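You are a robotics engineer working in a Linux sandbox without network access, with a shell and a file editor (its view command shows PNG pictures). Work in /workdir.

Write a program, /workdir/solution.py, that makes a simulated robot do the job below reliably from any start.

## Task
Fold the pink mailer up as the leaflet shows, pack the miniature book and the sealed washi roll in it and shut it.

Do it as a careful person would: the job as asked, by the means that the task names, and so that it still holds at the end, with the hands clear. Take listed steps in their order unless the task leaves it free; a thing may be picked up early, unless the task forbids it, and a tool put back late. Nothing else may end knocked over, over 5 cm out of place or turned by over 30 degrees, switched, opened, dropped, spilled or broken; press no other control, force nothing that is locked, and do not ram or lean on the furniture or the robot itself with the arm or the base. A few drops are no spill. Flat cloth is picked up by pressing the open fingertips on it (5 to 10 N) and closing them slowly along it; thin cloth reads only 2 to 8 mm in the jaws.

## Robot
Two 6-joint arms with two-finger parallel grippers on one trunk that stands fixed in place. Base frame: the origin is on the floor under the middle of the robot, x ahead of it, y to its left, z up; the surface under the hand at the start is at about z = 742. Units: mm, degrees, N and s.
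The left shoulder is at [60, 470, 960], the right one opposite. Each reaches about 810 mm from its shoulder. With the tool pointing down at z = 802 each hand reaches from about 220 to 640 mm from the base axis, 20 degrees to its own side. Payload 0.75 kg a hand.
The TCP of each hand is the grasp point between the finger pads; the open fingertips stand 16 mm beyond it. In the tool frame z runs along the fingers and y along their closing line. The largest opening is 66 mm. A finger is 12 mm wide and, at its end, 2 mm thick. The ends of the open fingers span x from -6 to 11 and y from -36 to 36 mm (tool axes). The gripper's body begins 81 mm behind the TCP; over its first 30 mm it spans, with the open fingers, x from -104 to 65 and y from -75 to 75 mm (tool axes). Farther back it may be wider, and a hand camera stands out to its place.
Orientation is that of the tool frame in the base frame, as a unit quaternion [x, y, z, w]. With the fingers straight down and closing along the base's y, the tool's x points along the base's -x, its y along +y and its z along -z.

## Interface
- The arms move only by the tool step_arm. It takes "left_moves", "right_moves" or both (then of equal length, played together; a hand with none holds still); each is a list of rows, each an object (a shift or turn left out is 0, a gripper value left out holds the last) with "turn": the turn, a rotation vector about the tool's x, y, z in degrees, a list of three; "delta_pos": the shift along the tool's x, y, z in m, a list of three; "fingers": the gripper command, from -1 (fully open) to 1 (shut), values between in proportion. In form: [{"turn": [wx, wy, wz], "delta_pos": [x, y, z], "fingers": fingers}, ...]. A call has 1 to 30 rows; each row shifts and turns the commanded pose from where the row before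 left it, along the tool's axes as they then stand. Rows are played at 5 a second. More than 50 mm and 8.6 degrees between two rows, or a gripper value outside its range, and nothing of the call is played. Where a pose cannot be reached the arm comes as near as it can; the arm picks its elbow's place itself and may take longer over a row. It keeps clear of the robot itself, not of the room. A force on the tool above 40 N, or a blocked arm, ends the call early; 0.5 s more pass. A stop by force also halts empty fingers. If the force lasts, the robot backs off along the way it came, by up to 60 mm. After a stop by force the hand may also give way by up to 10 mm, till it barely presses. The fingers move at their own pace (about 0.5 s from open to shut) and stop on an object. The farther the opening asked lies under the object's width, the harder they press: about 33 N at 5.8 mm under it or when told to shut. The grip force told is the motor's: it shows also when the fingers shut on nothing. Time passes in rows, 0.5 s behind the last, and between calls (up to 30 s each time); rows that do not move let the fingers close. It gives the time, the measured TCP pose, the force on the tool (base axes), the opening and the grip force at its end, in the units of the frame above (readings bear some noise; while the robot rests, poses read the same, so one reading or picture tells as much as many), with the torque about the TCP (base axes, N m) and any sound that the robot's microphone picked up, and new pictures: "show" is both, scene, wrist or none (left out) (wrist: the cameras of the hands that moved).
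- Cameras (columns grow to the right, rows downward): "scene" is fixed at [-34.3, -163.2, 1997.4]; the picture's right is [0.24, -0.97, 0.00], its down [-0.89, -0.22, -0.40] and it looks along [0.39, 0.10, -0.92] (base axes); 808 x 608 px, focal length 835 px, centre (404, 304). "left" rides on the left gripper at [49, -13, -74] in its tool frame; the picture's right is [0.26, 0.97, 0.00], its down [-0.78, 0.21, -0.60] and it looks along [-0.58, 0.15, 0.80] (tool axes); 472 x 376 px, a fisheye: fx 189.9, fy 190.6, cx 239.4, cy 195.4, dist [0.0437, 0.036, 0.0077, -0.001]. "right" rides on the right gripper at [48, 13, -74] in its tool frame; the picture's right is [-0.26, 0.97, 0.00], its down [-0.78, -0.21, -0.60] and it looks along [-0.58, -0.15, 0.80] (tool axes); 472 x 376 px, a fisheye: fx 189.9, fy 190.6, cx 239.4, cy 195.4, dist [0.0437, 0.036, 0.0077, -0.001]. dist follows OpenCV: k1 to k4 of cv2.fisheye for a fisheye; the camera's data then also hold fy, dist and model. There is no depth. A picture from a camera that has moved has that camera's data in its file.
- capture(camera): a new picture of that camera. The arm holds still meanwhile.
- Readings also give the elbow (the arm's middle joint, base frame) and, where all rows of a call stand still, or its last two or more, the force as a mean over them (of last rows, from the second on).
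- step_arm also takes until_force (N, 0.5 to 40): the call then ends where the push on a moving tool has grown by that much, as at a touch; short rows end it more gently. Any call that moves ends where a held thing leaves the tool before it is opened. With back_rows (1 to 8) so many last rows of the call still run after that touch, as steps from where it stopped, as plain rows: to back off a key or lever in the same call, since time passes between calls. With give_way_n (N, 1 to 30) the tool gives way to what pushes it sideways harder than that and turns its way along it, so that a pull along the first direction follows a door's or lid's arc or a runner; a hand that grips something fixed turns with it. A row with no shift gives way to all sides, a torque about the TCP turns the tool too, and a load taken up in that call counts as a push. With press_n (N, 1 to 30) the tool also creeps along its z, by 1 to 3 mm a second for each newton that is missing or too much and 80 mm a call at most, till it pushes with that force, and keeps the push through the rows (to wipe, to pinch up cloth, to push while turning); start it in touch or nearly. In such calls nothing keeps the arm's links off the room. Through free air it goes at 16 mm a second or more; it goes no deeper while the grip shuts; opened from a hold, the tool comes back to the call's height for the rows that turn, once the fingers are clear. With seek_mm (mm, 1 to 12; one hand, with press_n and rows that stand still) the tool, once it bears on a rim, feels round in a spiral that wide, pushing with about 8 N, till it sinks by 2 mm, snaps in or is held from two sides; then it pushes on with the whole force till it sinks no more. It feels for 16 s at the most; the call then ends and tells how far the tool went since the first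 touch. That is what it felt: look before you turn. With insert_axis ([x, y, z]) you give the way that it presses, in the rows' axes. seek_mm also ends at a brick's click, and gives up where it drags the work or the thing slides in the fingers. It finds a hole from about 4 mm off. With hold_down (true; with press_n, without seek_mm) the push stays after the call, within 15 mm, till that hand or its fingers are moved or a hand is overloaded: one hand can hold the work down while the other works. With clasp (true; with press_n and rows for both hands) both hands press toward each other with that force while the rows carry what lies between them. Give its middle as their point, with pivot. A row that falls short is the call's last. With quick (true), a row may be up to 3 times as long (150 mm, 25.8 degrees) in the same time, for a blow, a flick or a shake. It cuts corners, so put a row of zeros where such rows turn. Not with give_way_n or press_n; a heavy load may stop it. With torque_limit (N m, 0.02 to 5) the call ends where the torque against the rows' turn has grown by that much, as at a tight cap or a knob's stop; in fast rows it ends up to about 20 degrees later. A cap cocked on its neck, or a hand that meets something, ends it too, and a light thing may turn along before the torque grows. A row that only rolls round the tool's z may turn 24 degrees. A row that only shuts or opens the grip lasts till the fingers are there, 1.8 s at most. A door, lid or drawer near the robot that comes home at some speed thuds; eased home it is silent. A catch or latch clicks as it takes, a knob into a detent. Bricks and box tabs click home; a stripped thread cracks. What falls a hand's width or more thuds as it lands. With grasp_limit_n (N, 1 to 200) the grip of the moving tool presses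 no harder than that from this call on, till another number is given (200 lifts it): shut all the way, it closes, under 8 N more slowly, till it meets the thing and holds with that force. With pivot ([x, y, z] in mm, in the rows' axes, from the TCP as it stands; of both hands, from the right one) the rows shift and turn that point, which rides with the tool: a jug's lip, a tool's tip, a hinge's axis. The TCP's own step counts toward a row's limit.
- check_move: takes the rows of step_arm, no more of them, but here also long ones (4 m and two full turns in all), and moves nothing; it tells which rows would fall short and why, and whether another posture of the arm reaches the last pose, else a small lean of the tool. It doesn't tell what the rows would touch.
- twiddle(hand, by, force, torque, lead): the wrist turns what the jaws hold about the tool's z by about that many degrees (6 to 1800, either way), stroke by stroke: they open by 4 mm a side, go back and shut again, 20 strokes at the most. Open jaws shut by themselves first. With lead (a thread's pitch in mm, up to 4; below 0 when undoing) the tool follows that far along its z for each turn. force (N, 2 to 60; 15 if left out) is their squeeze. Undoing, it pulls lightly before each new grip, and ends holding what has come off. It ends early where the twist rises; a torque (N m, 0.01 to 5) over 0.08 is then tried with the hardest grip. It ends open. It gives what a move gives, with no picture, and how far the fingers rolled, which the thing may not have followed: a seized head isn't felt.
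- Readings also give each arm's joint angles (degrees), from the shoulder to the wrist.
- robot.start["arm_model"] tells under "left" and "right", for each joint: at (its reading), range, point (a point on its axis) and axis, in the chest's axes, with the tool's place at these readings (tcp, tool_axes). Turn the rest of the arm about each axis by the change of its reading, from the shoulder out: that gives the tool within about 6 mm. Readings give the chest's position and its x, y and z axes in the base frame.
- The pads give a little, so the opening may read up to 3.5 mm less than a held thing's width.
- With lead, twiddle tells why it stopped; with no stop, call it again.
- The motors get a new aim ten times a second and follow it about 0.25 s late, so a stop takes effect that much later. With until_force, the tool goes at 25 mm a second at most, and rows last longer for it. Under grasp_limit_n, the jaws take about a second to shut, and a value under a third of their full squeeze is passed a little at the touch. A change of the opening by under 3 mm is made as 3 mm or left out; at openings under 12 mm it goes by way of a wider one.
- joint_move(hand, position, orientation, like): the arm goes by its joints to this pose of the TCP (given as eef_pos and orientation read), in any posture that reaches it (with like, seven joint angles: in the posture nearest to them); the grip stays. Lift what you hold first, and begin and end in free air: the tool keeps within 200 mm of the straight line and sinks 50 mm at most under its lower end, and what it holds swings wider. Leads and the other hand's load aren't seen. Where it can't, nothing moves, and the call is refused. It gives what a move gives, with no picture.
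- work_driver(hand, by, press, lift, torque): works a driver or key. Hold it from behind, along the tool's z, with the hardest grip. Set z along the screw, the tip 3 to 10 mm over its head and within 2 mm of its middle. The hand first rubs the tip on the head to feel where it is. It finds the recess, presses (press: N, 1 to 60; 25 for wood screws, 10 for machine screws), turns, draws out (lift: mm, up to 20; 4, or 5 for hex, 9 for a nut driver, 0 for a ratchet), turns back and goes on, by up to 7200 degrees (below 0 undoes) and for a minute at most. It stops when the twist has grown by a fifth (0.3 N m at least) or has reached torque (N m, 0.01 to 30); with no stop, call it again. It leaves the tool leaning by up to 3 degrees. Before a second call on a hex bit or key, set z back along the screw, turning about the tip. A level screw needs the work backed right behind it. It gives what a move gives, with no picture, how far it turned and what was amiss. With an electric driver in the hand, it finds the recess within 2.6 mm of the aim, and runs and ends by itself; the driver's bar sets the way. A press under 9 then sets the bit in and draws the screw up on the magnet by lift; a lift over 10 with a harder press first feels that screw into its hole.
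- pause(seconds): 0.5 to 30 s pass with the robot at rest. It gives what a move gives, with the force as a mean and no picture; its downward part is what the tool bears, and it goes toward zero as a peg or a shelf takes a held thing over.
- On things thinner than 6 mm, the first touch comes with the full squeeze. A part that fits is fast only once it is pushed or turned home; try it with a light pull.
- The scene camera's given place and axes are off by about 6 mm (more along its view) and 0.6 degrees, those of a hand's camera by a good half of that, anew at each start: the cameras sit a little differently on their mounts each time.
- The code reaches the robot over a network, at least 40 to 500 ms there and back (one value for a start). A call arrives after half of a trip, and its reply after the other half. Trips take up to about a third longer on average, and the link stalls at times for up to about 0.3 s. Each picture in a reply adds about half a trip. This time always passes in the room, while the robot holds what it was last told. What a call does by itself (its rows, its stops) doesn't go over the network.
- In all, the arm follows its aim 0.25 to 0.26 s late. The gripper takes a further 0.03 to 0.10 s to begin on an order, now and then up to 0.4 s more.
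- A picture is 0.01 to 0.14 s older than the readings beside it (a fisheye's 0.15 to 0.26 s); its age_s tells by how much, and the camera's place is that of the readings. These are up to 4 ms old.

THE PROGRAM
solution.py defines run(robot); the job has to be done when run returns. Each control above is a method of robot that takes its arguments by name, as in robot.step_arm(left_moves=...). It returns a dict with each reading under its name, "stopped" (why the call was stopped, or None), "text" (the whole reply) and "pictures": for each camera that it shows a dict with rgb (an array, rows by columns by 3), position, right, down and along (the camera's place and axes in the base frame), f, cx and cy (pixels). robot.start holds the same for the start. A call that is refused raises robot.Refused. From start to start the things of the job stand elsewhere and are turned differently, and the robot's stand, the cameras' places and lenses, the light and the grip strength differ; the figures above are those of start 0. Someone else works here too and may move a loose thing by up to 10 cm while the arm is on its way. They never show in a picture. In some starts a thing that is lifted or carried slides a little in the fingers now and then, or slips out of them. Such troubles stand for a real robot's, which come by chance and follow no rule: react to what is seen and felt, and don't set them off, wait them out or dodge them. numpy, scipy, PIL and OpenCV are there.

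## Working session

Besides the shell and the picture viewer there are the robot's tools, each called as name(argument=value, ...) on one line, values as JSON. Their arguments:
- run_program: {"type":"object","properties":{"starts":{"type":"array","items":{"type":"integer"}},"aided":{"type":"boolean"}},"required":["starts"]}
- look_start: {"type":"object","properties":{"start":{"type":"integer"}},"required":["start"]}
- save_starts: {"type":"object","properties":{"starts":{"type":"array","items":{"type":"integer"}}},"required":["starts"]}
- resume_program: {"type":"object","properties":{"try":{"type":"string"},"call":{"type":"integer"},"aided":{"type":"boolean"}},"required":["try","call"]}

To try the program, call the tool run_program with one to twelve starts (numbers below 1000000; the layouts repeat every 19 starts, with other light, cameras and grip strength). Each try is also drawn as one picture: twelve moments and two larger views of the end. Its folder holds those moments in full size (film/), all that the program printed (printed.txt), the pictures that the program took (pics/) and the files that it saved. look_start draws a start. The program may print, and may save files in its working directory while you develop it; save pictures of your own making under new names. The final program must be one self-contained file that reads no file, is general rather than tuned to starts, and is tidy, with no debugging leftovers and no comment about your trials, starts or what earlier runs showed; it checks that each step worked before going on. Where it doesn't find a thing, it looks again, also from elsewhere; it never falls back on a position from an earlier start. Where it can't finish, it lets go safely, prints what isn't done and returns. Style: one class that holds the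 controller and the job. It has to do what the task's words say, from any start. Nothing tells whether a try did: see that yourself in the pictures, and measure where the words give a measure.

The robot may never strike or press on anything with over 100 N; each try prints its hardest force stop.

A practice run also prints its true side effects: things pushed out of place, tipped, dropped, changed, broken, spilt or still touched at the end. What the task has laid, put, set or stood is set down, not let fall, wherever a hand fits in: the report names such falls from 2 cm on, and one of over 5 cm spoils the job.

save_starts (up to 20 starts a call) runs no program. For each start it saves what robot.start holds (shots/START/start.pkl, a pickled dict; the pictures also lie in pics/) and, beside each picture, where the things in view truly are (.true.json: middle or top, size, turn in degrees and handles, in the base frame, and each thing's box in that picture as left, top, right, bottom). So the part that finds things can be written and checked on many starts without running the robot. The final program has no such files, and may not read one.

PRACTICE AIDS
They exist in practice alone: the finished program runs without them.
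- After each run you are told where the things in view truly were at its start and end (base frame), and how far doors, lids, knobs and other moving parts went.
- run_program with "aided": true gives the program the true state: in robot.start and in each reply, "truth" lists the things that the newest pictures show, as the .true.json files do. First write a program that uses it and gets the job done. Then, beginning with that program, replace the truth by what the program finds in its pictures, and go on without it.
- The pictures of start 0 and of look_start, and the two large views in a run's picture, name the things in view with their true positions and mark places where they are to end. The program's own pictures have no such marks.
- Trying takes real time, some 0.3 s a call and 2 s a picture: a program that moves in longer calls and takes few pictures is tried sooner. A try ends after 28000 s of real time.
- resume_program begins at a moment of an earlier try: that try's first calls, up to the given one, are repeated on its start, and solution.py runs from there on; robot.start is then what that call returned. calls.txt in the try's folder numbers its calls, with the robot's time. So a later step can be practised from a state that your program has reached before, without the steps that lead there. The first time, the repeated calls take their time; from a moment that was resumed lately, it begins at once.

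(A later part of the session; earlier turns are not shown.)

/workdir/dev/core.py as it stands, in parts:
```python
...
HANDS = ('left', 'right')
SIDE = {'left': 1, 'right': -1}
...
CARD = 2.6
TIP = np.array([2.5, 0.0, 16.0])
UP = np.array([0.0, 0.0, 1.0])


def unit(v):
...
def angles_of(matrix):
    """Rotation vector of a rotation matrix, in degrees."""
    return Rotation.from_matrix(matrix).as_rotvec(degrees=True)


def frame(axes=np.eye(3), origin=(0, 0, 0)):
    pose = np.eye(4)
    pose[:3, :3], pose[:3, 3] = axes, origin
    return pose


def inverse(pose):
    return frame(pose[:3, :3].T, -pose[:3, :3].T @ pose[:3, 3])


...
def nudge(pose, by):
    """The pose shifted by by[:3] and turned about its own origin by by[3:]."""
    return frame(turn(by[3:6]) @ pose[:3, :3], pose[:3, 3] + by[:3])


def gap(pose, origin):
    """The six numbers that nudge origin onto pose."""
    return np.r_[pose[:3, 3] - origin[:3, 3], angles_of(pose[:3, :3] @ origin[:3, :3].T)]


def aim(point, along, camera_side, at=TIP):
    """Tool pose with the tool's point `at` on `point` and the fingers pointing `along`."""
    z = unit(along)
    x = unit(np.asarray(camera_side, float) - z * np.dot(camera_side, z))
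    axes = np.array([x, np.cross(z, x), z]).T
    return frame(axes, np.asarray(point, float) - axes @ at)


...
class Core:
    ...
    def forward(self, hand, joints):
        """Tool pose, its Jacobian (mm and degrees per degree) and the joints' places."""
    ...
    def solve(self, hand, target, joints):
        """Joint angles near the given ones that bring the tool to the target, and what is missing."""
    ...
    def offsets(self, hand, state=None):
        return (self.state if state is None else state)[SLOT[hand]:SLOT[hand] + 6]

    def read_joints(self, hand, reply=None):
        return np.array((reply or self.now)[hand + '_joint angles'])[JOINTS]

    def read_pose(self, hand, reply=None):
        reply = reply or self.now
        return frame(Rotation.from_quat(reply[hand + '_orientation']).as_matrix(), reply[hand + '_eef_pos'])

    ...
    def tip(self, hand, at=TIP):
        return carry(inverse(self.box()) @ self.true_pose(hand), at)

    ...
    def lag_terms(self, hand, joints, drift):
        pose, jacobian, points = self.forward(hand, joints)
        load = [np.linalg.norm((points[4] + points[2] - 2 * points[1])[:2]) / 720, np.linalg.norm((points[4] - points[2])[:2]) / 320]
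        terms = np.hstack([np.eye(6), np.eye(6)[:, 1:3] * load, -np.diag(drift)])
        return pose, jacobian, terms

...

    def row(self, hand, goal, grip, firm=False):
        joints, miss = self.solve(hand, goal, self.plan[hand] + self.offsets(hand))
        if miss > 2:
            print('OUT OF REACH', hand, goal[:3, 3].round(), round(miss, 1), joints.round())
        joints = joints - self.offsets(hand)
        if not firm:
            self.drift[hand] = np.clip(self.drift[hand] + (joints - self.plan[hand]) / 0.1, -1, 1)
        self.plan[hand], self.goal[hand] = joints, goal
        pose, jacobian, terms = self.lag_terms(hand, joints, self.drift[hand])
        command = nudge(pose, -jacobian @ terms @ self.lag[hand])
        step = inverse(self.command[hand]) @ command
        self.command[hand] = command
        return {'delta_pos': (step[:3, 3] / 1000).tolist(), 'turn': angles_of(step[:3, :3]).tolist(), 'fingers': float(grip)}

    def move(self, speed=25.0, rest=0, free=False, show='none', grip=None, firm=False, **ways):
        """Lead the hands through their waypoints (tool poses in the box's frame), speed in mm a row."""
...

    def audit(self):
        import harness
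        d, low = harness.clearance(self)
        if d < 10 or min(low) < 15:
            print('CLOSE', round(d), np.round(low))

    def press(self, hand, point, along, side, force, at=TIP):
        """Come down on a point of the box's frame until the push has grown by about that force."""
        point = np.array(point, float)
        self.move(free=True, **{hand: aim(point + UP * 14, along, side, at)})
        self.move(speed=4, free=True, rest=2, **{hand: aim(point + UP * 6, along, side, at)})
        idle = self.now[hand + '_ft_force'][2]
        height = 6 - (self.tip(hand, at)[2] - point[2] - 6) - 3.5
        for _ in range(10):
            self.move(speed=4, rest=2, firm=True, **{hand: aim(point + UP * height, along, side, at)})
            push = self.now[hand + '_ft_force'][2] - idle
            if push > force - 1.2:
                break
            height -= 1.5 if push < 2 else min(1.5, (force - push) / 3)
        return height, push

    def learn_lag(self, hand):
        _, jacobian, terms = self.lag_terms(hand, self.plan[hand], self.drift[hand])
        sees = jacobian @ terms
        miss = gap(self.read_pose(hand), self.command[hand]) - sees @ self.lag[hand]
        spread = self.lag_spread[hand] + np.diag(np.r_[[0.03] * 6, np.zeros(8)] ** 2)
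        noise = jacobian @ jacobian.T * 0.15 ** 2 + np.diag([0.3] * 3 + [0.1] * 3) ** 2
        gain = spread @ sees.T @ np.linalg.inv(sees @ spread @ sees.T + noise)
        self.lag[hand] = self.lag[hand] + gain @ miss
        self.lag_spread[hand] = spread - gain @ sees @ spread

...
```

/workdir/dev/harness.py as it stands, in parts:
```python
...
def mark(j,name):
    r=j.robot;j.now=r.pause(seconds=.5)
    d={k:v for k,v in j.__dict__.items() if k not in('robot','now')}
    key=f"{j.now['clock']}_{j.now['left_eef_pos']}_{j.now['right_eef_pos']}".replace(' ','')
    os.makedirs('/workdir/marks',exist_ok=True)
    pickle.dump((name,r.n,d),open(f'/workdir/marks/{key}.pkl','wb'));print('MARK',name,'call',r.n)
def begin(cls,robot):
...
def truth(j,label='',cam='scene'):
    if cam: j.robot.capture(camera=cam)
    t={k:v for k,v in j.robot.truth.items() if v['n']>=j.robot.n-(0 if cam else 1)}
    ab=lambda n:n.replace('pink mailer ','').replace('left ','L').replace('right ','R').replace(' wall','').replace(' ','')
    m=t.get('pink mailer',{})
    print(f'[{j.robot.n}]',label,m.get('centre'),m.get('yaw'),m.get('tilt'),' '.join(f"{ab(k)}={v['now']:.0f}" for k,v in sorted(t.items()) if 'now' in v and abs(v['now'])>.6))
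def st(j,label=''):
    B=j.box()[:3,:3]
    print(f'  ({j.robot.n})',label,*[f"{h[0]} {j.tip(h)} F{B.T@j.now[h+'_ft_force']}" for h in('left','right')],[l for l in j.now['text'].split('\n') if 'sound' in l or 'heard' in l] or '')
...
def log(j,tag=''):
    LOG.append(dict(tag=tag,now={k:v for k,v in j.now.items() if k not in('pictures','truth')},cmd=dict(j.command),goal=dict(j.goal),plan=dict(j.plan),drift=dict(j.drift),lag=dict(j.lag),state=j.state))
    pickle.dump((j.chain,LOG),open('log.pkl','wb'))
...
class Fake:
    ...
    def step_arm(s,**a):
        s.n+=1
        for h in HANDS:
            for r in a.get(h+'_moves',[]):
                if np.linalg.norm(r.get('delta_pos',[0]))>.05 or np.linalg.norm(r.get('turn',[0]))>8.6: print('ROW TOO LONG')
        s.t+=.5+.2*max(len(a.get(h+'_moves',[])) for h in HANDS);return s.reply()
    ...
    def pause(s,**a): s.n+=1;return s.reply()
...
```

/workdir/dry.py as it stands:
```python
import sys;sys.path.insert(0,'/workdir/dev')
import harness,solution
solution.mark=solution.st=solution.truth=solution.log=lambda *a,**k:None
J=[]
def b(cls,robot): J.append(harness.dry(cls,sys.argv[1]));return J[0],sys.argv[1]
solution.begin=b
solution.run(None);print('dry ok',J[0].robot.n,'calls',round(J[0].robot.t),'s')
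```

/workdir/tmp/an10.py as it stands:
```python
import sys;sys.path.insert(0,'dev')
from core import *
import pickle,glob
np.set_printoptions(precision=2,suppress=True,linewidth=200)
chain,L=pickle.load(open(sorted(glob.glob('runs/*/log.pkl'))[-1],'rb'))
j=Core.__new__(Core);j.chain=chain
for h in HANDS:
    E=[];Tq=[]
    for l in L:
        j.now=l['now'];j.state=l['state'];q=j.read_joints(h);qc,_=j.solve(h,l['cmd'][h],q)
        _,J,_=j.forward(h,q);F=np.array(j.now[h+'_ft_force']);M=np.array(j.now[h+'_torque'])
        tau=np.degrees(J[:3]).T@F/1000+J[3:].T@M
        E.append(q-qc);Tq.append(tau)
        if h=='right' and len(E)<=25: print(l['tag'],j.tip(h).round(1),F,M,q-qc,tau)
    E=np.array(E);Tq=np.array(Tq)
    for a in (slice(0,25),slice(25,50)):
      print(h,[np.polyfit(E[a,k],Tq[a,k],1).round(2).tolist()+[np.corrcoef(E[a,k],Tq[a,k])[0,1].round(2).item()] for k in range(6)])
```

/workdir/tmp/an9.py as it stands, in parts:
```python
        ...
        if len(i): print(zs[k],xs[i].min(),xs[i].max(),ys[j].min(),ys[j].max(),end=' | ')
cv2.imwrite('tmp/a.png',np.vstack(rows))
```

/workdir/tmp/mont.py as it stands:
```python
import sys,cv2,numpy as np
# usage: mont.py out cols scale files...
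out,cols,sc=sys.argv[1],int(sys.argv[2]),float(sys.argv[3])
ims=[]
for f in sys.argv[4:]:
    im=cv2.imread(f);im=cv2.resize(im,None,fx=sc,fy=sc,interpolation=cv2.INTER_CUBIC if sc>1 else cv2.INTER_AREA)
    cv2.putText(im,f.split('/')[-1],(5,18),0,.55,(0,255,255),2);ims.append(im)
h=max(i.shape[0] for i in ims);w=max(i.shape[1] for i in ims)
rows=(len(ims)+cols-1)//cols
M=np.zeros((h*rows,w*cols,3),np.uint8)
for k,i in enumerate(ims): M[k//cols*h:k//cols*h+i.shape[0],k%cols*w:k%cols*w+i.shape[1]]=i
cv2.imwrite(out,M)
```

```bash
cd /workdir && python3 tmp/an10.py
```

```text
left [[1.04, -0.16, 0.62], [1.65, -3.12, 0.66], [2.44, -1.22, 0.76], [0.21, -0.03, 0.1], [1.97, -0.13, 0.66], [-0.04, 0.01, -0.27]]
left [[0.85, -0.01, 0.72], [2.66, -3.11, 0.82], [3.84, -1.19, 0.86], [0.25, -0.02, 0.46], [2.42, 0.2, 0.91], [-0.07, -0.0, -0.52]]
10 [ -21.5 -241.7   10. ] [0.2 0.1 2.4] [-0.12  0.05  0.04] [-0.23  0.07  0.17  0.12  0.28 -0.48] [ 0.   -0.81 -0.42 -0.06  0.06 -0.04]
6 [ -21.3 -241.7    5.7] [ 1.  -0.2  1.7] [-0.18  0.05  0.04] [-0.23  0.06  0.15  0.11  0.21 -0.48] [-0.3  -0.55 -0.35 -0.17  0.06 -0.04]
4 [ -21.2 -241.6    2.6] [0.7 0.  2.7] [-0.12  0.09  0.02] [-0.23  0.25  0.15  0.11  0.03 -0.48] [-0.19 -0.95 -0.55 -0.08  0.03 -0.02]
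3 [ -21.4 -242.     1.7] [0.3 0.5 2.1] [-0.11  0.07  0.  ] [-0.23  0.2   0.15  0.11  0.08 -0.48] [ 0.02 -0.77 -0.52  0.   -0.01  0.  ]
2 [ -21.5 -242.1    0.9] [-1.1 -0.4  5.3] [-0.13  0.03  0.07] [-0.23  0.24  0.15  0.11  0.14 -0.57] [ 0.31 -1.67 -0.43 -0.02  0.26 -0.07]
1 [ -21.4 -242.1    0.8] [ 0.3 -2.5  9.6] [-0.12  0.11  0.04] [-0.23  0.09  0.15  0.11  0.29 -0.57] [-0.62 -3.08 -0.83 -0.21  0.41 -0.04]
0 [ -21.3 -242.1    0.8] [-1.6 -3.6 11.6] [-0.18  0.11  0.05] [-0.23 -0.07  0.15  0.11  0.45 -0.57] [-0.3  -3.37 -0.26 -0.15  0.85 -0.05]
-1 [ -21.3 -242.1    0.7] [-2.4 -3.8 14.7] [-0.23  0.08  0.02] [-0.23 -0.22  0.16  0.11  0.6  -0.57] [-0.13 -4.38 -0.53 -0.1   0.96 -0.02]
-2 [ -21.3 -242.1    0.7] [-3.  -5.7 18.9] [-0.24  0.12  0.03] [-0.23 -0.38  0.17  0.11  0.66 -0.57] [-0.38 -5.55 -0.45 -0.17  1.32 -0.03]
-3 [ -21.2 -242.1    0.5] [-4.6 -6.7 21.4] [-0.31  0.15 -0.03] [-0.23 -0.54  0.29  0.12  0.81 -0.58] [-0.19 -6.04 -0.04 -0.06  1.72  0.03]
-4 [ -21.1 -242.1    0.5] [-4.4 -7.1 24.2] [-0.3   0.14  0.03] [-0.23 -0.69  0.31  0.12  0.87 -0.58] [-0.28 -7.07 -0.5  -0.15  1.71 -0.03]
-5 [ -21.  -242.1    0.5] [-5.  -9.3 27.4] [-0.36  0.19  0.  ] [-0.23 -0.85  0.33  0.11  1.02 -0.58] [-0.64 -7.77 -0.09 -0.22  2.17 -0.  ]
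-6 [ -21.  -242.     0.4] [-6.3 -9.5 30.2] [-0.37  0.22  0.01] [-0.23 -1.01  0.36  0.11  1.07 -0.58] [-0.29 -8.61 -0.17 -0.12  2.35 -0.01]
[2, 0, -6] [ -21.  -242.     0.5] [-11.6 -13.2  30. ] [-0.27  0.2   0.04] [ 0.26 -0.95  1.04  0.11  1.29 -0.33] [ 0.47 -7.38  2.52  0.08  3.53 -0.04]
[4, 0, -6] [ -21.  -242.1    0.5] [-14.  -15.8  29.9] [-0.2   0.14  0.04] [ 0.51 -1.08  1.32  0.11  1.15 -0.08] [ 0.58 -6.71  4.02  0.11  4.16 -0.04]
[0, 0, -6] [ -21.3 -241.8    0.7] [-3.8 -5.5 14.6] [-0.28  0.23 -0.03] [-0.13  0.55  0.2  -0.07  1.37  0.1 ] [-0.15 -3.76  0.6  -0.    1.54  0.03]
[-4, 0, -6] [ -21.4 -241.8    0.7] [-1.6 -3.5 10.2] [-0.22  0.17 -0.01] [-0.55  0.71 -0.15 -0.28  1.26 -0.21] [-0.33 -2.79  0.03 -0.08  0.9   0.01]
[0, 0, -6] [ -21.  -241.9    0.5] [-11.3 -12.8  26.2] [-0.09  0.11 -0.07] [ 0.11 -0.92  0.97  0.01  1.04  0.32] [ 0.37 -6.25  2.8   0.2   3.26  0.07]
[0, 3, -6] [ -21.  -241.8    0.5] [-10.3 -16.1  27.2] [-0.16  0.04 -0.01] [-0.4  -1.09  1.25 -0.29  1.24  0.04] [-0.62 -6.22  3.51 -0.21  3.68  0.01]
[0, -3, -6] [ -21.1 -242.     0.6] [-2.6 -1.7 11.1] [-0.23  0.16  0.  ] [ 0.28  0.62  0.02  0.31  0.97 -0.2 ] [ 0.38 -3.29 -0.5   0.11  0.73  0.  ]
[0, 0, -6] [ -21.1 -241.9    0.4] [-11.7 -14.8  27.7] [-0.12  0.08 -0.02] [-0.33 -1.02  1.16  0.31  0.84 -0.89] [ 0.08 -6.42  3.35  0.03  3.6   0.02]
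[0, 0, -3] [ -18.3 -236.9    1.7] [ 0.1 -0.1 -1.4] [-0.01  0.08 -0.01] [-0.13  0.98  0.75  0.13 -0.21 -0.3 ] [-0.06  0.59  0.33  0.03  0.08  0.01]
[0, 0, 0] [ -19.1 -238.     2.1] [ 0.2 -0.2 -4.1] [ 0.1  -0.06 -0.03] [-0.13  1.45  0.61  0.03 -0.18 -0.3 ] [-0.14  1.45  0.68 -0.   -0.05  0.03]
[0, 0, 3] [ -19.3 -238.     4.5] [ 0.2  1.  -3.5] [ 0.11 -0.09 -0.03] [-0.13  1.52  0.61  0.03 -0.24 -0.1 ] [ 0.14  1.    0.13  0.07 -0.28  0.03]
[0, 0, 6] [ -19.4 -238.1    6.7] [ 1.3  0.6 -4.4] [ 0.13 -0.06 -0.01] [-0.13  1.68  0.64  0.04 -0.31 -0.1 ] [-0.26  1.28  0.15 -0.05 -0.34  0.01]
right [[1.12, 0.07, 0.75], [3.32, -3.51, 0.9], [3.22, -0.93, 0.92], [0.19, -0.06, 0.23], [2.08, 0.08, 0.8], [0.06, 0.02, 0.53]]
right [[1.24, 0.27, 0.48], [1.96, -2.95, 0.79], [2.93, -1.03, 0.84], [0.31, 0.03, 0.38], [2.94, -0.69, 0.77], [-0.05, -0.02, -0.63]]
```

```bash
cd /workdir && cat > solution.py <<'EOF'
import sys; sys.path.insert(0,'/workdir/dev')
from core import *
from harness import *
def run(robot):
    j,at=begin(Core,robot)
    K=np.array([6,6.2,3.5,2.3,2.3,2.3])
    P={'left':[170,190],'right':[-20,-250]}
    X=lambda h,z:aim(np.r_[P[h],z],[0,0,-1],[-1,0,0])
    j.move(free=True,grip=1,**{h:X(h,40) for h in HANDS})
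    j.move(free=True,speed=4,**{h:X(h,15) for h in HANDS})
    def go(Q,tag):
        rows={}
        for h in HANDS:
            c=j.forward(h,Q[h])[0];s=inverse(j.command[h])@c;j.command[h]=c
            rows[h+'_moves']=[{'delta_pos':(s[:3,3]/1000).tolist(),'turn':angles_of(s[:3,:3]).tolist()}]+[{}]*5
        j.now=j.robot.step_arm(**rows);log(j,tag)
    cur=lambda:{h:j.solve(h,j.command[h],j.plan[h])[0] for h in HANDS}
    Q0=cur()
    amp=np.array([.8,1.6,1.2,.8,.8,.8])
    for t in list(np.arange(0,1.01,.2))+list(np.arange(.8,-1.01,-.2))+[-.8,-.6,-.4,-.6,-.8,-.6,-.4,-.2,0]:
        go({h:Q0[h]+t*amp*[1,-1,1,1,1,1] for h in HANDS},('free',round(t,1)))
    j.move(speed=4,**{h:X(h,12) for h in HANDS})
    j.move(speed=4,**{h:X(h,1) for h in HANDS})
    Q0=cur()
    Jv={h:np.degrees(j.forward(h,j.plan[h])[1][:3])/1000 for h in HANDS}
    f=lambda F:{h:Q0[h]+Jv[h].T@np.array(F)/K for h in HANDS}
    for F in (0,4,8,12,16,20,24): go(f([0,0,-F]),('press',F))
    Q1=cur()
    for k in (0,3,2,4,1):
        a=amp[k]*(.9 if k!=1 else -.6)
        for t in (.33,.66,1,.66,.33,0,-.33,-.66,-1,-.66,-.33,0):
            if k==1: t=2*t+1 if t>-.5 else t/2+.5
            go({h:Q1[h]+np.eye(6)[k]*a*t for h in HANDS},(k,round(a*t,2)))
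    for F in (20,16,12,8,4,0,-4,-8,-12,-16,-20): go(f([0,0,-F]),('press',F))
EOF
cat > tmp/an11.py <<'EOF'
import sys;sys.path.insert(0,'dev')
from core import *
import pickle,glob
np.set_printoptions(precision=2,suppress=True,linewidth=200)
chain,L=pickle.load(open(sorted(glob.glob('runs/*/log.pkl'))[-1],'rb'))
j=Core.__new__(Core);j.chain=chain
import matplotlib;matplotlib.use('Agg');import matplotlib.pyplot as plt
fig,ax=plt.subplots(4,6,figsize=(18,11))
for hi,h in enumerate(HANDS):
    Q=[];C=[];Tq=[];tags=[]
    for l in L:
        j.now=l['now'];j.state=l['state'];q=j.read_joints(h);q=j.solve(h,j.read_pose(h),q)[0];qc,_=j.solve(h,l['cmd'][h],q)
        _,J,_=j.forward(h,q);F=np.array(j.now[h+'_ft_force']);M=np.array(j.now[h+'_torque'])
        tau=np.degrees(J[:3]).T@F/1000+J[3:].T@M
        Q.append(q);C.append(qc);Tq.append(tau);tags.append(l['tag'][0])
        if h=='right' and l['tag'][0]!='free': print(l['tag'],j.tip(h).round(1),F,M)
    Q,C,Tq=map(np.array,(Q,C,Tq));fr=np.array([t=='free' for t in tags])
    for k in range(6):
        ax[2*hi,k].plot(C[fr,k]-C[0,k],Q[fr,k]-C[0,k],'.-');ax[2*hi,k].plot(C[fr,k]-C[0,k],Tq[fr,k],'r.-');ax[2*hi,k].grid()
        ax[2*hi+1,k].plot((Q-C)[~fr,k],Tq[~fr,k],'.-',color='gray');m=np.array([t==k for t in tags]);ax[2*hi+1,k].plot((Q-C)[m,k],Tq[m,k],'b.-');ax[2*hi+1,k].plot((Q-C)[fr,k],Tq[fr,k],'r.-');ax[2*hi+1,k].grid()
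plt.tight_layout();plt.savefig('tmp/a.png',dpi=85)
EOF
python3 -c "import matplotlib;print(matplotlib.__version__)"
```

```text
Traceback (most recent call last):
  File "<string>", line 1, in <module>
    import matplotlib;print(matplotlib.__version__)
    ^^^^^^^^^^^^^^^^^
ModuleNotFoundError: No module named 'matplotlib'
```

resume_program(try="runs/006_start10", call=10)

```text
start 10: the program ran to its end; ended at 224 s after 107 calls; force stops 0; side effects: none; picture: runs/015_start10/film.png
truly, at the start (base frame, mm): pink mailer middle [316.0, 61.0, 743.0], turned -92.0 degrees; miniature book middle [476.0, -193.0, 751.0], turned 166.0 degrees; pink mailer inside top [320.0, 61.0, 745.0], turned -92.0 degrees; sealed washi roll middle [553.0, 236.0, 750.0], turned -68.0 degrees; pink mailer left inner wall middle [322.0, 244.0, 743.0], turned to 0.0 degrees (shut 90.0, open 0.0); pink mailer left wall top middle [321.0, 212.0, 743.0], turned to 0.0 degrees (shut 90.0, open 0.0); pink mailer left back ear middle [402.0, 167.0, 743.0], turned to 0.0 degrees (shut 90.0, open 0.0); pink mailer left outer wall middle [320.0, 179.0, 743.0], turned to -0.0 degrees (shut 90.0, open 0.0); folded blue t-shirt middle [369.0, 420.0, 773.0], turned -89.0 degrees; pink mailer left lid wing middle [485.0, 154.0, 743.0], turned to 0.0 degrees (shut 90.0, open 0.0); pink mailer left front ear middle [238.0, 172.0, 743.0], turned to -0.0 degrees (shut 90.0, open 0.0); folded blue t-shirt middle [379.0, 424.0, 752.0], turned -91.0 degrees; pink mailer right wall top middle [311.0, -90.0, 743.0], turned to 0.0 degrees (shut 90.0, open 0.0); pink mailer right inner wall middle [310.0, -122.0, 743.0], turned to 0.0 degrees (shut 90.0, open 0.0); pink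 mailer right outer wall middle [312.0, -57.0, 743.0], turned to -0.0 degrees (shut 90.0, open 0.0); pink mailer right back ear middle [395.0, -50.0, 743.0], turned to 0.0 degrees (shut 90.0, open 0.0)
truly, at the end (base frame, mm): pink mailer middle [316.0, 61.0, 743.0], turned -92.0 degrees; miniature book middle [476.0, -193.0, 751.0], turned 166.0 degrees; pink mailer inside top [320.0, 61.0, 745.0], turned -92.0 degrees; sealed washi roll middle [553.0, 236.0, 750.0], turned -68.0 degrees; pink mailer right inner wall middle [310.0, -122.0, 743.0], turned to 0.0 degrees (shut 90.0, open 0.0); pink mailer left lid wing middle [485.0, 154.0, 743.0], turned to 0.0 degrees (shut 90.0, open 0.0); pink mailer right wall top middle [311.0, -90.0, 743.0], turned to 0.0 degrees (shut 90.0, open 0.0); pink mailer left back ear middle [402.0, 167.0, 743.0], turned to 0.0 degrees (shut 90.0, open 0.0); pink mailer right outer wall middle [312.0, -57.0, 743.0], turned to -0.0 degrees (shut 90.0, open 0.0); pink mailer right front ear middle [231.0, -45.0, 743.0], turned to -0.0 degrees (shut 90.0, open 0.0); pink mailer right back ear middle [395.0, -50.0, 743.0], turned to 0.0 degrees (shut 90.0, open 0.0); yellow napkin middle [612.0, 383.0, 766.0], its own corners [[638.0, 480.0, 768.0], [605.0, 378.0, 742.0], [666.0, 284.0, 742.0], [678.0, 449.0, 742.0]], 29% lying open; pink mailer left inner wall middle [322.0, 244.0, 743.0], turned to 0.0 degrees (shut 90.0, open 0.0); pink mailer left wall top middle [321.0, 212.0, 743.0], turned to 0.0 degrees (shut 90.0, open 0.0); pink mailer lid middle [482.0, 56.0, 743.0], turned to -0.0 degrees (shut 90.0, open 0.0); pink mailer left outer wall middle [320.0, 179.0, 743.0], turned to -0.0 degrees (shut 90.0, open 0.0)
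truly, parts that move: pink mailer left inner wall turns from 90 (shut) to 0 (open) degrees: 0 at the start, 0 to 0 on the way, 0 at the end; pink mailer left wall top turns from 90 (shut) to 0 (open) degrees: 0 at the start, 0 to 0 on the way, 0 at the end; pink mailer left back ear turns from 90 (shut) to 0 (open) degrees: 0 at the start, 0 to 0 on the way, 0 at the end; pink mailer left outer wall turns from 90 (shut) to 0 (open) degrees: -0 at the start, -0 to -0 on the way, -0 at the end; pink mailer left lid wing turns from 90 (shut) to 0 (open) degrees: 0 at the start, 0 to 0 on the way, 0 at the end; pink mailer left front ear turns from 90 (shut) to 0 (open) degrees: -0 at the start, -0 to -0 on the way, -0 at the end; pink mailer right wall top turns from 90 (shut) to 0 (open) degrees: 0 at the start, 0 to 0 on the way, 0 at the end; pink mailer right inner wall turns from 90 (shut) to 0 (open) degrees: 0 at the start, 0 to 0 on the way, 0 at the end
RESUME cal 0.4
```

```bash
cd /workdir && cat > dev/plot.py <<'EOF'
import cv2,numpy as np
COL=dict(b=(200,60,0),r=(0,0,220),g=(0,150,0),k=(0,0,0),y=(150,150,150),m=(200,0,200),c=(200,200,0))
def panel(series,w=300,h=240,title='',equal=False):
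    im=np.full((h,w,3),255,np.uint8);P=np.vstack([np.c_[s[0],s[1]] for s in series if len(s[0])]);lo,hi=P.min(0),P.max(0)
    pad=(hi-lo)*.06+1e-6;lo=lo-pad;hi=hi+pad
    if equal:
        sc=((hi-lo)/[w,h]).max();mid=(lo+hi)/2;lo=mid-sc*np.array([w,h])/2;hi=mid+sc*np.array([w,h])/2
    px=lambda x,y:(int((x-lo[0])/(hi[0]-lo[0])*w),int(h-(y-lo[1])/(hi[1]-lo[1])*h))
    for a in (0,1):
        r=hi[a]-lo[a];st=10**np.floor(np.log10(r/3));st*=[s for s in(1,2,5,10) if r/(st*s)<8][0]
        for t in np.arange(np.ceil(lo[a]/st),hi[a]/st)*st:
            if a==0: x=px(t,0)[0];cv2.line(im,(x,0),(x,h),(225,)*3);cv2.putText(im,f'{t:g}',(x,h-3),0,.35,(0,0,0))
            else: y=px(0,t)[1];cv2.line(im,(0,y),(w,y),(225,)*3);cv2.putText(im,f'{t:g}',(2,y),0,.35,(0,0,0))
    for x,y,c in series:
        pts=[px(a,b) for a,b in zip(x,y)]
        for p,q in zip(pts,pts[1:]):
            if '-' in c: cv2.line(im,p,q,COL[c[0]],1,16)
        if '.' in c:
            for p in pts: cv2.circle(im,p,2,COL[c[0]],-1)
    cv2.putText(im,title,(40,12),0,.45,(0,0,0));cv2.rectangle(im,(0,0),(w-1,h-1),(0,0,0));return im
def save(rows,f='/workdir/tmp/a.png'): cv2.imwrite(f,np.vstack([np.hstack(r) for r in rows]))
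EOF
python3 - <<'EOF'
s=open('/workdir/tmp/an11.py').read()
a=s.index("import matplotlib");b=s.index("for hi,h")
s=s[:a]+"import plot;rows=[]\n"+s[b:]
a=s.index("    for k in range(6):")
s=s[:a]+"""    r1=[];r2=[]
    for k in range(5):
        m=np.array([t==k for t in tags])
        r1.append(plot.panel([(C[fr,k]-C[0,k],Q[fr,k]-C[0,k],'b.-'),(C[fr,k]-C[0,k],Tq[fr,k],'r.-')],title=f'{h} j{k+1} free q,tau vs cmd'))
        r2.append(plot.panel([((Q-C)[~fr,k],Tq[~fr,k],'y.-'),((Q-C)[m,k],Tq[m,k],'b.-'),((Q-C)[fr,k],Tq[fr,k],'r.-')],title='tau vs err'))
    rows+=[r1,r2]
plot.save(rows)
"""
s=s.replace("l['tag'][0]!='free'","l['tag'][0] in('press',1)")
open('/workdir/tmp/an11.py','w').write(s)
EOF
python3 tmp/an11.py
```

```text
('press', 0) [ -21.3 -252.1    0.5] [-1.9 -2.1  8.5] [-0.13  0.02  0.05]
('press', 4) [ -21.3 -252.     0.4] [-1.4 -2.3  8.9] [ 0.1  -0.06 -0.02]
('press', 8) [ -21.3 -252.     0.4] [-1.7 -2.6 13.6] [ 0.06 -0.08  0.  ]
('press', 12) [ -21.3 -251.9    0.3] [ 0.7 -0.1 19. ] [-0.17  0.11  0.  ]
('press', 16) [ -21.3 -251.9    0.2] [ 0.6 -0.3 22.9] [-0.09  0.    0.01]
('press', 20) [ -21.4 -251.8    0.2] [-0.3  0.4 23.3] [ 0.04 -0.13  0.02]
('press', 24) [ -21.3 -251.8    0.1] [ 2.1  1.8 30.2] [-0.19  0.13  0.04]
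(1, np.float64(-1.59)) [ -21.7 -252.     0.5] [5.5 6.4 6.3] [ 0.01 -0.04 -0.05]
(1, np.float64(-2.23)) [ -22.5 -253.2    0.8] [5.4 5.6 1.5] [ 0.07 -0.1   0.08]
(1, np.float64(-2.88)) [ -23.9 -255.5    1.1] [ 3.   4.3 -1.5] [ 0.14 -0.07 -0.02]
(1, np.float64(-2.23)) [ -24.4 -256.2    0.7] [2.  2.3 2.2] [ 0.14 -0.09 -0.02]
(1, np.float64(-1.59)) [ -24.4 -256.2    0.6] [ 1.5 -0.2  8.6] [-0.01 -0.09  0.03]
(1, np.float64(-0.96)) [ -24.4 -256.2    0.3] [ 0.3 -1.3 14.7] [ 0.07 -0.05 -0.03]
(1, np.float64(-0.33)) [ -24.3 -256.1    0.2] [ 1.   0.5 21.4] [-0.17  0.04 -0.01]
(1, np.float64(-0.16)) [ -24.2 -256.1    0.2] [-0.6 -2.5 22.4] [ 0.11 -0.08  0.  ]
(1, np.float64(-0.0)) [ -24.2 -256.     0.2] [-1.  -3.4 27. ] [ 0.   -0.05 -0.01]
(1, np.float64(-0.16)) [ -24.2 -256.     0.3] [ 0.  -2.2 28.2] [-0.2   0.11  0.05]
(1, np.float64(-0.33)) [ -24.1 -256.1    0.3] [-3.1 -4.2 26.9] [-0.01 -0.05 -0.01]
(1, np.float64(-0.96)) [ -24.2 -256.1    0.4] [ 1.  -1.7 20.5] [-0.13  0.1   0.03]
('press', 20) [ -24.1 -256.1    0.3] [-1.7 -3.2 25. ] [-0.11 -0.04  0.07]
('press', 16) [ -24.2 -256.1    0.4] [-2.1 -2.8 20.3] [-0.08 -0.03 -0.01]
('press', 12) [ -24.1 -256.2    0.4] [-3.6 -4.5 16. ] [ 0.01 -0.04 -0.05]
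('press', 8) [ -24.1 -256.2    0.4] [-3.6 -5.9 16. ] [-0.08 -0.05  0.05]
('press', 4) [ -24.1 -256.3    0.5] [-5.3 -6.9 10.5] [0.01 0.   0.  ]
('press', 0) [ -24.1 -256.2    0.6] [-5.8 -9.6 13.7] [-0.12  0.09 -0.04]
('press', -4) [ -23.8 -256.3    0.7] [-6.1 -7.  13.1] [-0.24  0.22 -0.05]
('press', -8) [ -20.2 -251.2    2.4] [-3.  -1.9  2. ] [-0.06  0.06 -0.05]
('press', -12) [ -20.  -249.5    2.6] [-1.3 -1.5  0.7] [-0.07  0.01  0.05]
('press', -16) [ -17.6 -247.3    3.4] [-0.5 -0.6  0.7] [-0.14  0.04  0.05]
('press', -20) [ -16.  -245.3    5.1] [-1.7 -2.5 -1.2] [ 0.06 -0.15  0.01]
```

View /workdir/tmp/a.png

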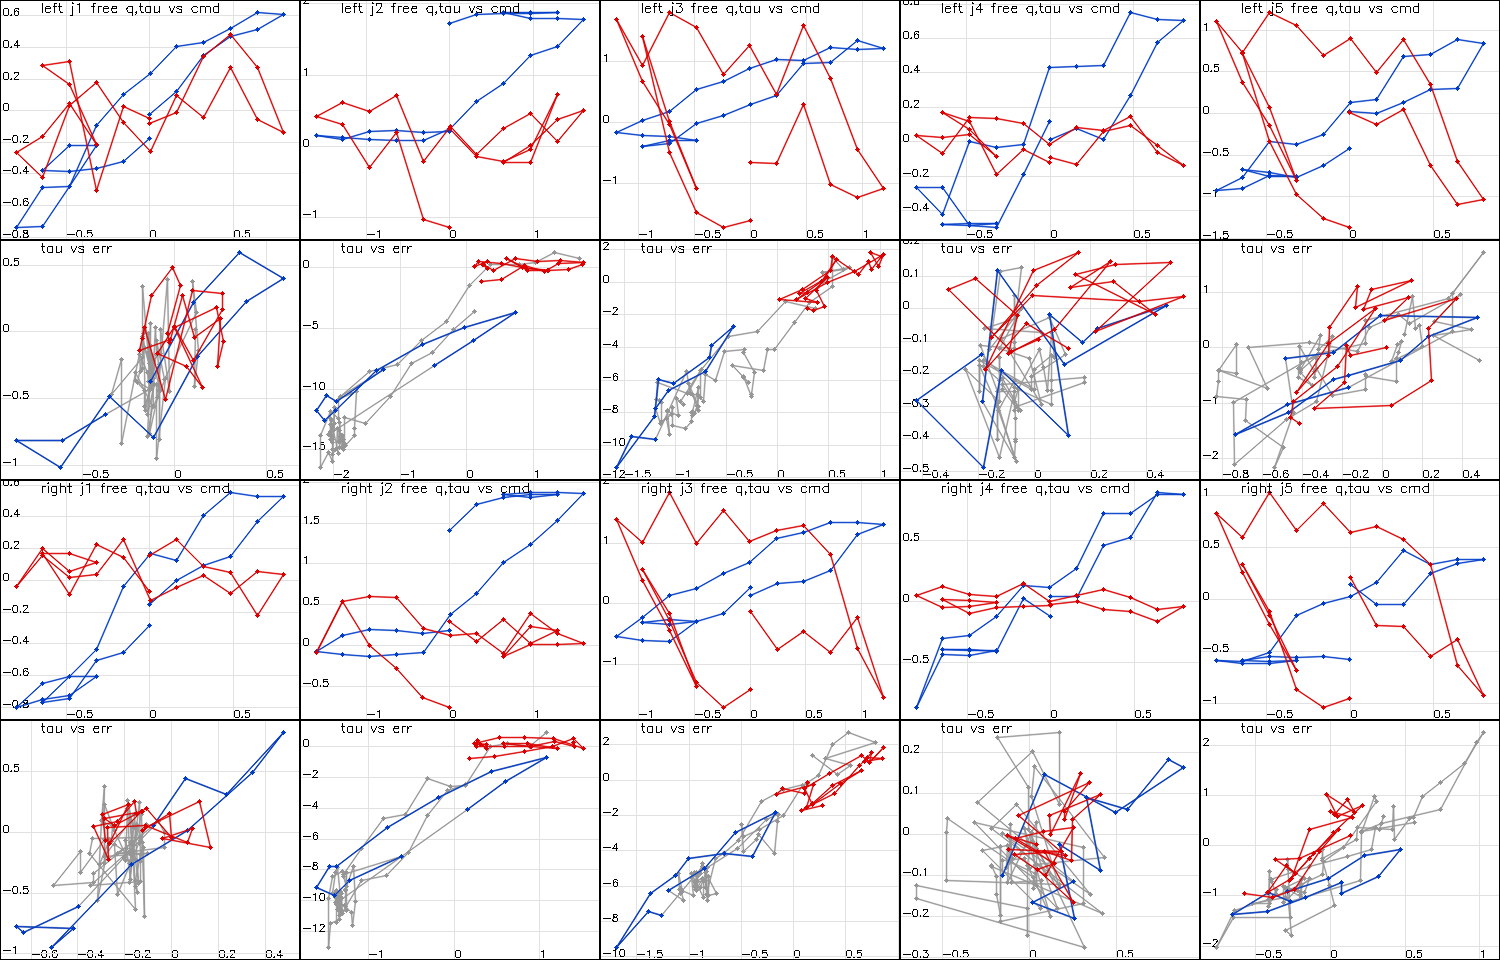

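```bash
cd /workdir && python3 - <<'EOF'
s=open('/workdir/dev/core.py').read()
a=s.index("    def row(self");b=s.index("    def audit(self)")
s=s[:a]+'''    def row(self, hand, goal, push, grip):
        """One row of step_arm: the goal, plus what the soft joints lose to the push, to sag and to friction."""
        joints, miss = self.solve(hand, goal, self.plan[hand] + self.offsets(hand))
        if miss > 2:
            print('OUT OF REACH', hand, goal[:3, 3].round(), round(miss, 1), joints.round())
        joints = joints - self.offsets(hand)
        jacobian = self.forward(hand, joints)[1]
        strain = np.degrees(jacobian[:3]).T @ push / 1000 / STIFFNESS
        self.drift[hand] = np.clip(self.drift[hand] + (joints + strain - self.plan[hand] - self.strain[hand]) / 0.1, -1, 1)
        self.plan[hand], self.goal[hand], self.strain[hand], self.push[hand] = joints, goal, strain, push
        pose, jacobian, terms = self.lag_terms(hand, joints, self.drift[hand])
        command = nudge(pose, jacobian @ (strain - terms @ self.lag[hand]))
        step = inverse(self.command[hand]) @ command
        self.command[hand] = command
        return {'delta_pos': (step[:3, 3] / 1000).tolist(), 'turn': angles_of(step[:3, :3]).tolist(), 'fingers': float(grip)}

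    def move(self, speed=25.0, rest=0, free=False, show='none', grip=None, **ways):
        """Lead the hands through their waypoints (tool poses in the box's frame), speed in mm a row."""
        if not hasattr(self, 'push'):
            self.push, self.strain = {h: np.zeros(3) for h in HANDS}, {h: np.zeros(6) for h in HANDS}
        box = self.box()
        ways = {h: [w if isinstance(w, tuple) else (w, np.zeros(3)) for w in (way if isinstance(way, list) else [way])] for h, way in ways.items()}
        rows = {h: [] for h in ways}
        for hand in ways:
            if grip is not None:
                self.grip[hand] = grip[hand] if isinstance(grip, dict) else grip
        for leg in range(max(map(len, ways.values()))):
            ends = {h: way[min(leg, len(way) - 1)] for h, way in ways.items()}
            tips = {h: self.goal[h] @ frame(origin=TIP) for h in ways}
            spans = {h: gap(box @ ends[h][0] @ frame(origin=TIP), tips[h]) for h in ways}
            pushes = {h: (self.push[h], box[:3, :3] @ ends[h][1] - self.push[h]) for h in ways}
            count = max(max(np.linalg.norm(s[:3]) / speed, np.linalg.norm(s[3:]) / min(6.0, 1.5 + speed / 4), np.linalg.norm(pushes[h][1]) / 5) for h, s in spans.items())
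            count = max(1, int(np.ceil(count - 1e-6)))
            for k in range(1, count + 1):
                for hand in ways:
                    rows[hand].append(self.row(hand, nudge(tips[hand], spans[hand] * k / count) @ frame(origin=-TIP),
                                               pushes[hand][0] + pushes[hand][1] * k / count, self.grip[hand]))
            self.audit()
        for hand in ways:
            rows[hand] += [{'fingers': float(self.grip[hand])}] * rest
        total = len(next(iter(rows.values())))
        for first in range(0, total, 30):
            last = first + 30 >= total
            self.now = self.robot.step_arm(show=show if last else 'none', **{h + '_moves': r[first:first + 30] for h, r in rows.items()})
            trouble = self.now['stopped'] or [v for k, v in self.now.items() if 'out of reach' in k]
            if trouble:
                print('STOPPED', trouble)
                raise RuntimeError(trouble)
        if free:
            for hand in ways:
                self.learn_lag(hand)

'''+s[b:]
a=s.index("    def press(self");b=s.index("    def learn_lag")
s=s[:a]+'''    def press(self, hand, pose, force):
        """Come down to a pose in touch with the table or the card, and bear on it with about that force."""
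        above = lambda z: frame(origin=UP * z) @ pose
        self.move(**{hand: above(20)})
        self.move(speed=5, free=True, rest=1, **{hand: above(7)})
        self.move(speed=3, rest=2, **{hand: [pose, (pose, -UP * force)]})

'''+s[b:]
s=s.replace("UP = np.array([0.0, 0.0, 1.0])\n","UP = np.array([0.0, 0.0, 1.0])\nSTIFFNESS = np.array([3.5, 5.5, 3.5, 1.5, 2.2, 1.5])\n")
open('/workdir/dev/core.py','w').write(s)
EOF
cat > solution.py <<'EOF'
import sys; sys.path.insert(0,'/workdir/dev')
from core import *
from harness import *
def run(robot):
    j,at=begin(Core,robot)
    sn=lambda a:np.sin(np.radians(a));cs=lambda a:np.cos(np.radians(a))
    F=np.array([2.5,-33,16.])
    def R(v,z,a): return aim([76,v,z],[0,sn(a),-cs(a)],[-1,0,0],F)
    A=55
    j.move(free=True,grip={'left':1,'right':-1},left=aim([78,72,50],[0,-.6,-1],[-1,0,0]),right=R(-140,50,A))
    j.press('left',aim([78,72,CARD+1],[0,-.6,-1],[-1,0,0]),18)
    j.press('right',R(-139,2,A),2);st(j,j.tip('right',F))
    mark(j,'down')
    N=8
    for v,f in ((-135,[0,0,-2]),(-135,[0,N/2,-1]),(-135,[0,N,0])):
        j.move(speed=2,right=(R(v,2,A),np.array(f)));st(j,(v,j.tip('right',F)))
    way=lambda b,r,n:(R(-85-r*cs(b),r*sn(b)+2,A),n*np.array([0,cs(b),-sn(b)]))
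    last=0
    for ang in (5,10,15,20,30,40,50,60):
        j.move(speed=3,right=[way(b,50,N) for b in np.arange(last+5,ang+1,5)]);st(j,j.tip('right',F));truth(j,ang,cam='right');last=ang
    j.move(speed=3,right=way(40,60,0));truth(j,'released',cam='right')
    j.robot.pause(seconds=10);truth(j,'wait',cam='right')
EOF
python3 dry.py cal
```

```text
dry ok 20 calls 23 s
```

resume_program(try="runs/006_start10", call=10, aided=true)

```text
start 10: the program ran to its end; ended at 67 s after 31 calls; force stops 0; side effects: mailer back is still touched; picture: runs/016_start10/film.png
truly, at the start (base frame, mm): pink mailer middle [316.0, 61.0, 743.0], turned -92.0 degrees; miniature book middle [476.0, -193.0, 751.0], turned 166.0 degrees; pink mailer inside top [320.0, 61.0, 745.0], turned -92.0 degrees; sealed washi roll middle [553.0, 236.0, 750.0], turned -68.0 degrees; pink mailer left inner wall middle [322.0, 244.0, 743.0], turned to 0.0 degrees (shut 90.0, open 0.0); pink mailer left wall top middle [321.0, 212.0, 743.0], turned to 0.0 degrees (shut 90.0, open 0.0); pink mailer left back ear middle [402.0, 167.0, 743.0], turned to 0.0 degrees (shut 90.0, open 0.0); pink mailer left outer wall middle [320.0, 179.0, 743.0], turned to -0.0 degrees (shut 90.0, open 0.0); folded blue t-shirt middle [369.0, 420.0, 773.0], turned -89.0 degrees; pink mailer left lid wing middle [485.0, 154.0, 743.0], turned to 0.0 degrees (shut 90.0, open 0.0); pink mailer left front ear middle [238.0, 172.0, 743.0], turned to -0.0 degrees (shut 90.0, open 0.0); folded blue t-shirt middle [379.0, 424.0, 752.0], turned -91.0 degrees; pink mailer right wall top middle [311.0, -90.0, 743.0], turned to 0.0 degrees (shut 90.0, open 0.0); pink mailer right inner wall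 middle [310.0, -122.0, 743.0], turned to 0.0 degrees (shut 90.0, open 0.0); pink mailer right outer wall middle [312.0, -57.0, 743.0], turned to -0.0 degrees (shut 90.0, open 0.0); pink mailer right back ear middle [395.0, -50.0, 743.0], turned to 0.0 degrees (shut 90.0, open 0.0)
truly, at the end (base frame, mm): pink mailer middle [316.0, 62.0, 744.0], turned -91.0 degrees; miniature book middle [476.0, -193.0, 751.0], turned 166.0 degrees; pink mailer inside top [320.0, 62.0, 745.0], turned -91.0 degrees; sealed washi roll middle [553.0, 236.0, 750.0], turned -68.0 degrees; pink mailer left back ear middle [401.0, 169.0, 744.0], turned to 0.0 degrees (shut 90.0, open 0.0); pink mailer right back ear middle [396.0, -49.0, 744.0], turned to -0.0 degrees (shut 90.0, open 0.0); pink mailer back wall middle [400.0, 60.0, 743.0], turned to -0.0 degrees (shut 90.0, open 0.0); pink mailer left lid wing middle [484.0, 157.0, 744.0], turned to 0.0 degrees (shut 90.0, open 0.0); pink mailer left outer wall middle [319.0, 180.0, 744.0], turned to 0.0 degrees (shut 90.0, open 0.0); pink mailer left wall top middle [319.0, 213.0, 744.0], turned to -0.0 degrees (shut 90.0, open 0.0); pink mailer right outer wall middle [313.0, -56.0, 744.0], turned to -0.0 degrees (shut 90.0, open 0.0); pink mailer right wall top middle [313.0, -89.0, 744.0], turned to -0.0 degrees (shut 90.0, open 0.0); pink mailer lid middle [481.0, 58.0, 743.0], turned to 0.0 degrees (shut 90.0, open 0.0); pink mailer right lid wing middle [480.0, -41.0, 744.0], turned to 0.0 degrees (shut 90.0, open 0.0); pink mailer right inner wall middle [312.0, -121.0, 744.0], turned to -0.0 degrees (shut 90.0, open 0.0); pink mailer left inner wall middle [320.0, 245.0, 744.0], turned to -0.0 degrees (shut 90.0, open 0.0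)
truly, parts that move: pink mailer left inner wall turns from 90 (shut) to 0 (open) degrees: 0 at the start, 0 to 0 on the way, -0 at the end; pink mailer left wall top turns from 90 (shut) to 0 (open) degrees: 0 at the start, 0 to 0 on the way, -0 at the end; pink mailer left back ear turns from 90 (shut) to 0 (open) degrees: 0 at the start, 0 to 0 on the way, 0 at the end; pink mailer left outer wall turns from 90 (shut) to 0 (open) degrees: -0 at the start, -0 to -0 on the way, 0 at the end; pink mailer left lid wing turns from 90 (shut) to 0 (open) degrees: 0 at the start, 0 to 0 on the way, 0 at the end; pink mailer left front ear turns from 90 (shut) to 0 (open) degrees: -0 at the start, -0 to -0 on the way, -0 at the end; pink mailer right wall top turns from 90 (shut) to 0 (open) degrees: 0 at the start, 0 to 0 on the way, -0 at the end; pink mailer right inner wall turns from 90 (shut) to 0 (open) degrees: 0 at the start, 0 to 0 on the way, -0 at the end
RESUME cal 0.4
  (17) [  77.2 -139.4    1.8] l [80.1 72.8  4.2] F[ 8.2 -5.3 17.5] r [  77.6 -120.6   28.9] F[-1.  -2.9  8.1] 
MARK down call 18
  (19) (-135, array([  78. , -137.9,    2.1])) l [80.1 72.9  4.2] F[ 8.4 -4.9 19.1] r [  78.6 -119.    29.1] F[-5.5 -8.4 10. ] 
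  (20) (-135, array([  77.9, -134.4,    4.2])) l [80.  73.   4.2] F[ 5.5 -2.4 20. ] r [  78.2 -115.6   31.3] F[-1.7 -5.  -0.9] 
  (21) (-135, array([  79.5, -134. ,    5. ])) l [80.1 73.3  4. ] F[ 4.5 -1.5 20.8] r [  79.6 -115.2   32.1] F[-2.7 -8.5 -1.3] 
  (22) [  79.5 -133.8    6.5] l [80.  73.4  4.1] F[ 5.3 -4.2 20.4] r [  79.6 -115.    33.6] F[ 3.8 -0.4 -5.6] 
[23] 5 [317.0, 61.0, 744.0] -91.0 0 Rbackear=3
  (24) [  71.5 -126.5   13.6] l [79.9 73.4  4.1] F[ 6.5 -5.  20.4] r [  71.2 -107.7   40.7] F[ 3.6  2.8 -5.1] 
[25] 10 [316.0, 61.0, 744.0] -91.0 0 
  (26) [  69.9 -126.9   16.3] l [79.9 73.5  4.1] F[ 5.5 -4.1 19.5] r [  69.6 -108.1   43.4] F[ 3.   3.  -4.3] 
[27] 15 [316.0, 61.0, 744.0] -91.0 0 
  (28) [  69.6 -127.    19.3] l [79.8 73.5  4.1] F[ 6.3 -4.9 19.8] r [  69.4 -108.2   46.3] F[ 3.1  2.5 -4.3] 
[29] 20 [316.0, 61.0, 744.0] -91.0 0 
  (30) [  70.6 -124.9   24.3] l [79.8 73.5  4.1] F[ 6.  -4.3 18.7] r [  70.5 -106.    51.3] F[-0.4 -0.5 -3.9] 
[31] 30 [316.0, 61.0, 744.0] -91.0 0 
  (32) [  71.3 -121.5   29.9] l [79.8 73.6  4.1] F[ 5.9 -3.3 19.4] r [  71.2 -102.4   56.9] F[-0.6 -0.4 -4.3] 
[33] 40 [316.0, 62.0, 744.0] -91.0 0 
  (34) [  69.4 -116.5   35.5] l [79.7 73.6  4.1] F[ 4.6 -4.4 19.3] r [ 69.6 -97.2  62.2] F[ 0.9 -0.2 -4. ] 
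[35] 50 [316.0, 62.0, 744.0] -91.0 0 
  (36) [  69.5 -111.8   38.2] l [79.7 73.6  4.1] F[ 4.8 -3.9 19.8] r [ 69.7 -92.4  64.9] F[-0.6 -0.4 -3.1] 
[37] 60 [316.0, 62.0, 744.0] -91.0 0 
[39] released [316.0, 62.0, 744.0] -91.0 0 
[41] wait [316.0, 62.0, 744.0] -91.0 0
```

```bash
cd /workdir && cat > solution.py <<'EOF'
import sys; sys.path.insert(0,'/workdir/dev')
from core import *
from harness import *
def run(robot):
    j,at=begin(Core,robot)
    P={'left':[170,190],'right':[-20,-250]}
    for al in ([0,0,-1],[0,-.8,-1],[.8,0,-1]):
        A={h:np.array(al)*[1,SIDE[h],1] for h in HANDS}
        X=lambda h,z:aim(np.r_[P[h],z],A[h],[-1,0,0])
        j.move(free=True,grip=1,**{h:X(h,40) for h in HANDS})
        j.move(free=True,speed=4,**{h:X(h,10) for h in HANDS});log(j,'free')
        j.move(speed=4,**{h:X(h,1) for h in HANDS})
        for f in [(0,0,-10),(0,0,-20)]+[(a*c,b*c,-20) for a,b in((1,0),(0,1),(-1,0),(0,-1)) for c in(7,14,7)]+[(0,0,-20),(0,0,-10)]:
            j.move(rest=6,**{h:(X(h,1),np.array(f)) for h in HANDS});log(j,f)
        j.move(**{h:X(h,40) for h in HANDS})
EOF
cat > tmp/an12.py <<'EOF'
import sys;sys.path.insert(0,'dev')
from core import *
import pickle,glob,plot
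np.set_printoptions(precision=1,suppress=True,linewidth=200)
chain,L=pickle.load(open(sorted(glob.glob('runs/*/log.pkl'))[-1],'rb'))
j=Core.__new__(Core);j.chain=chain;rows=[]
for hi,h in enumerate(HANDS):
    E=[];Tq=[];S=[]
    for l in L:
        j.now=l['now'];j.state=l['state'];q=j.read_joints(h);qc,_=j.solve(h,l['cmd'][h],q)
        _,J,_=j.forward(h,q);F=np.array(j.now[h+'_ft_force']);M=np.array(j.now[h+'_torque'])
        tau=np.degrees(J[:3]).T@F/1000+J[3:].T@M
        E.append(q-qc);Tq.append(tau);S.append(l['drift'][h])
        if h=='right': print(l['tag'],j.tip(h).round(1),F,q-qc,tau)
    E,Tq,S=map(np.array,(E,Tq,S));n=len(E)//3
    rows.append([plot.panel([(E[i*n:i*n+n,k],Tq[i*n:i*n+n,k],'brg'[i]+'.-') for i in range(3)],title=f'{h} j{k+1}',w=280,h=300) for k in range(6)])
plot.save(rows)
EOF
python3 dry.py cal
```

```text
dry ok 60 calls 120 s
```

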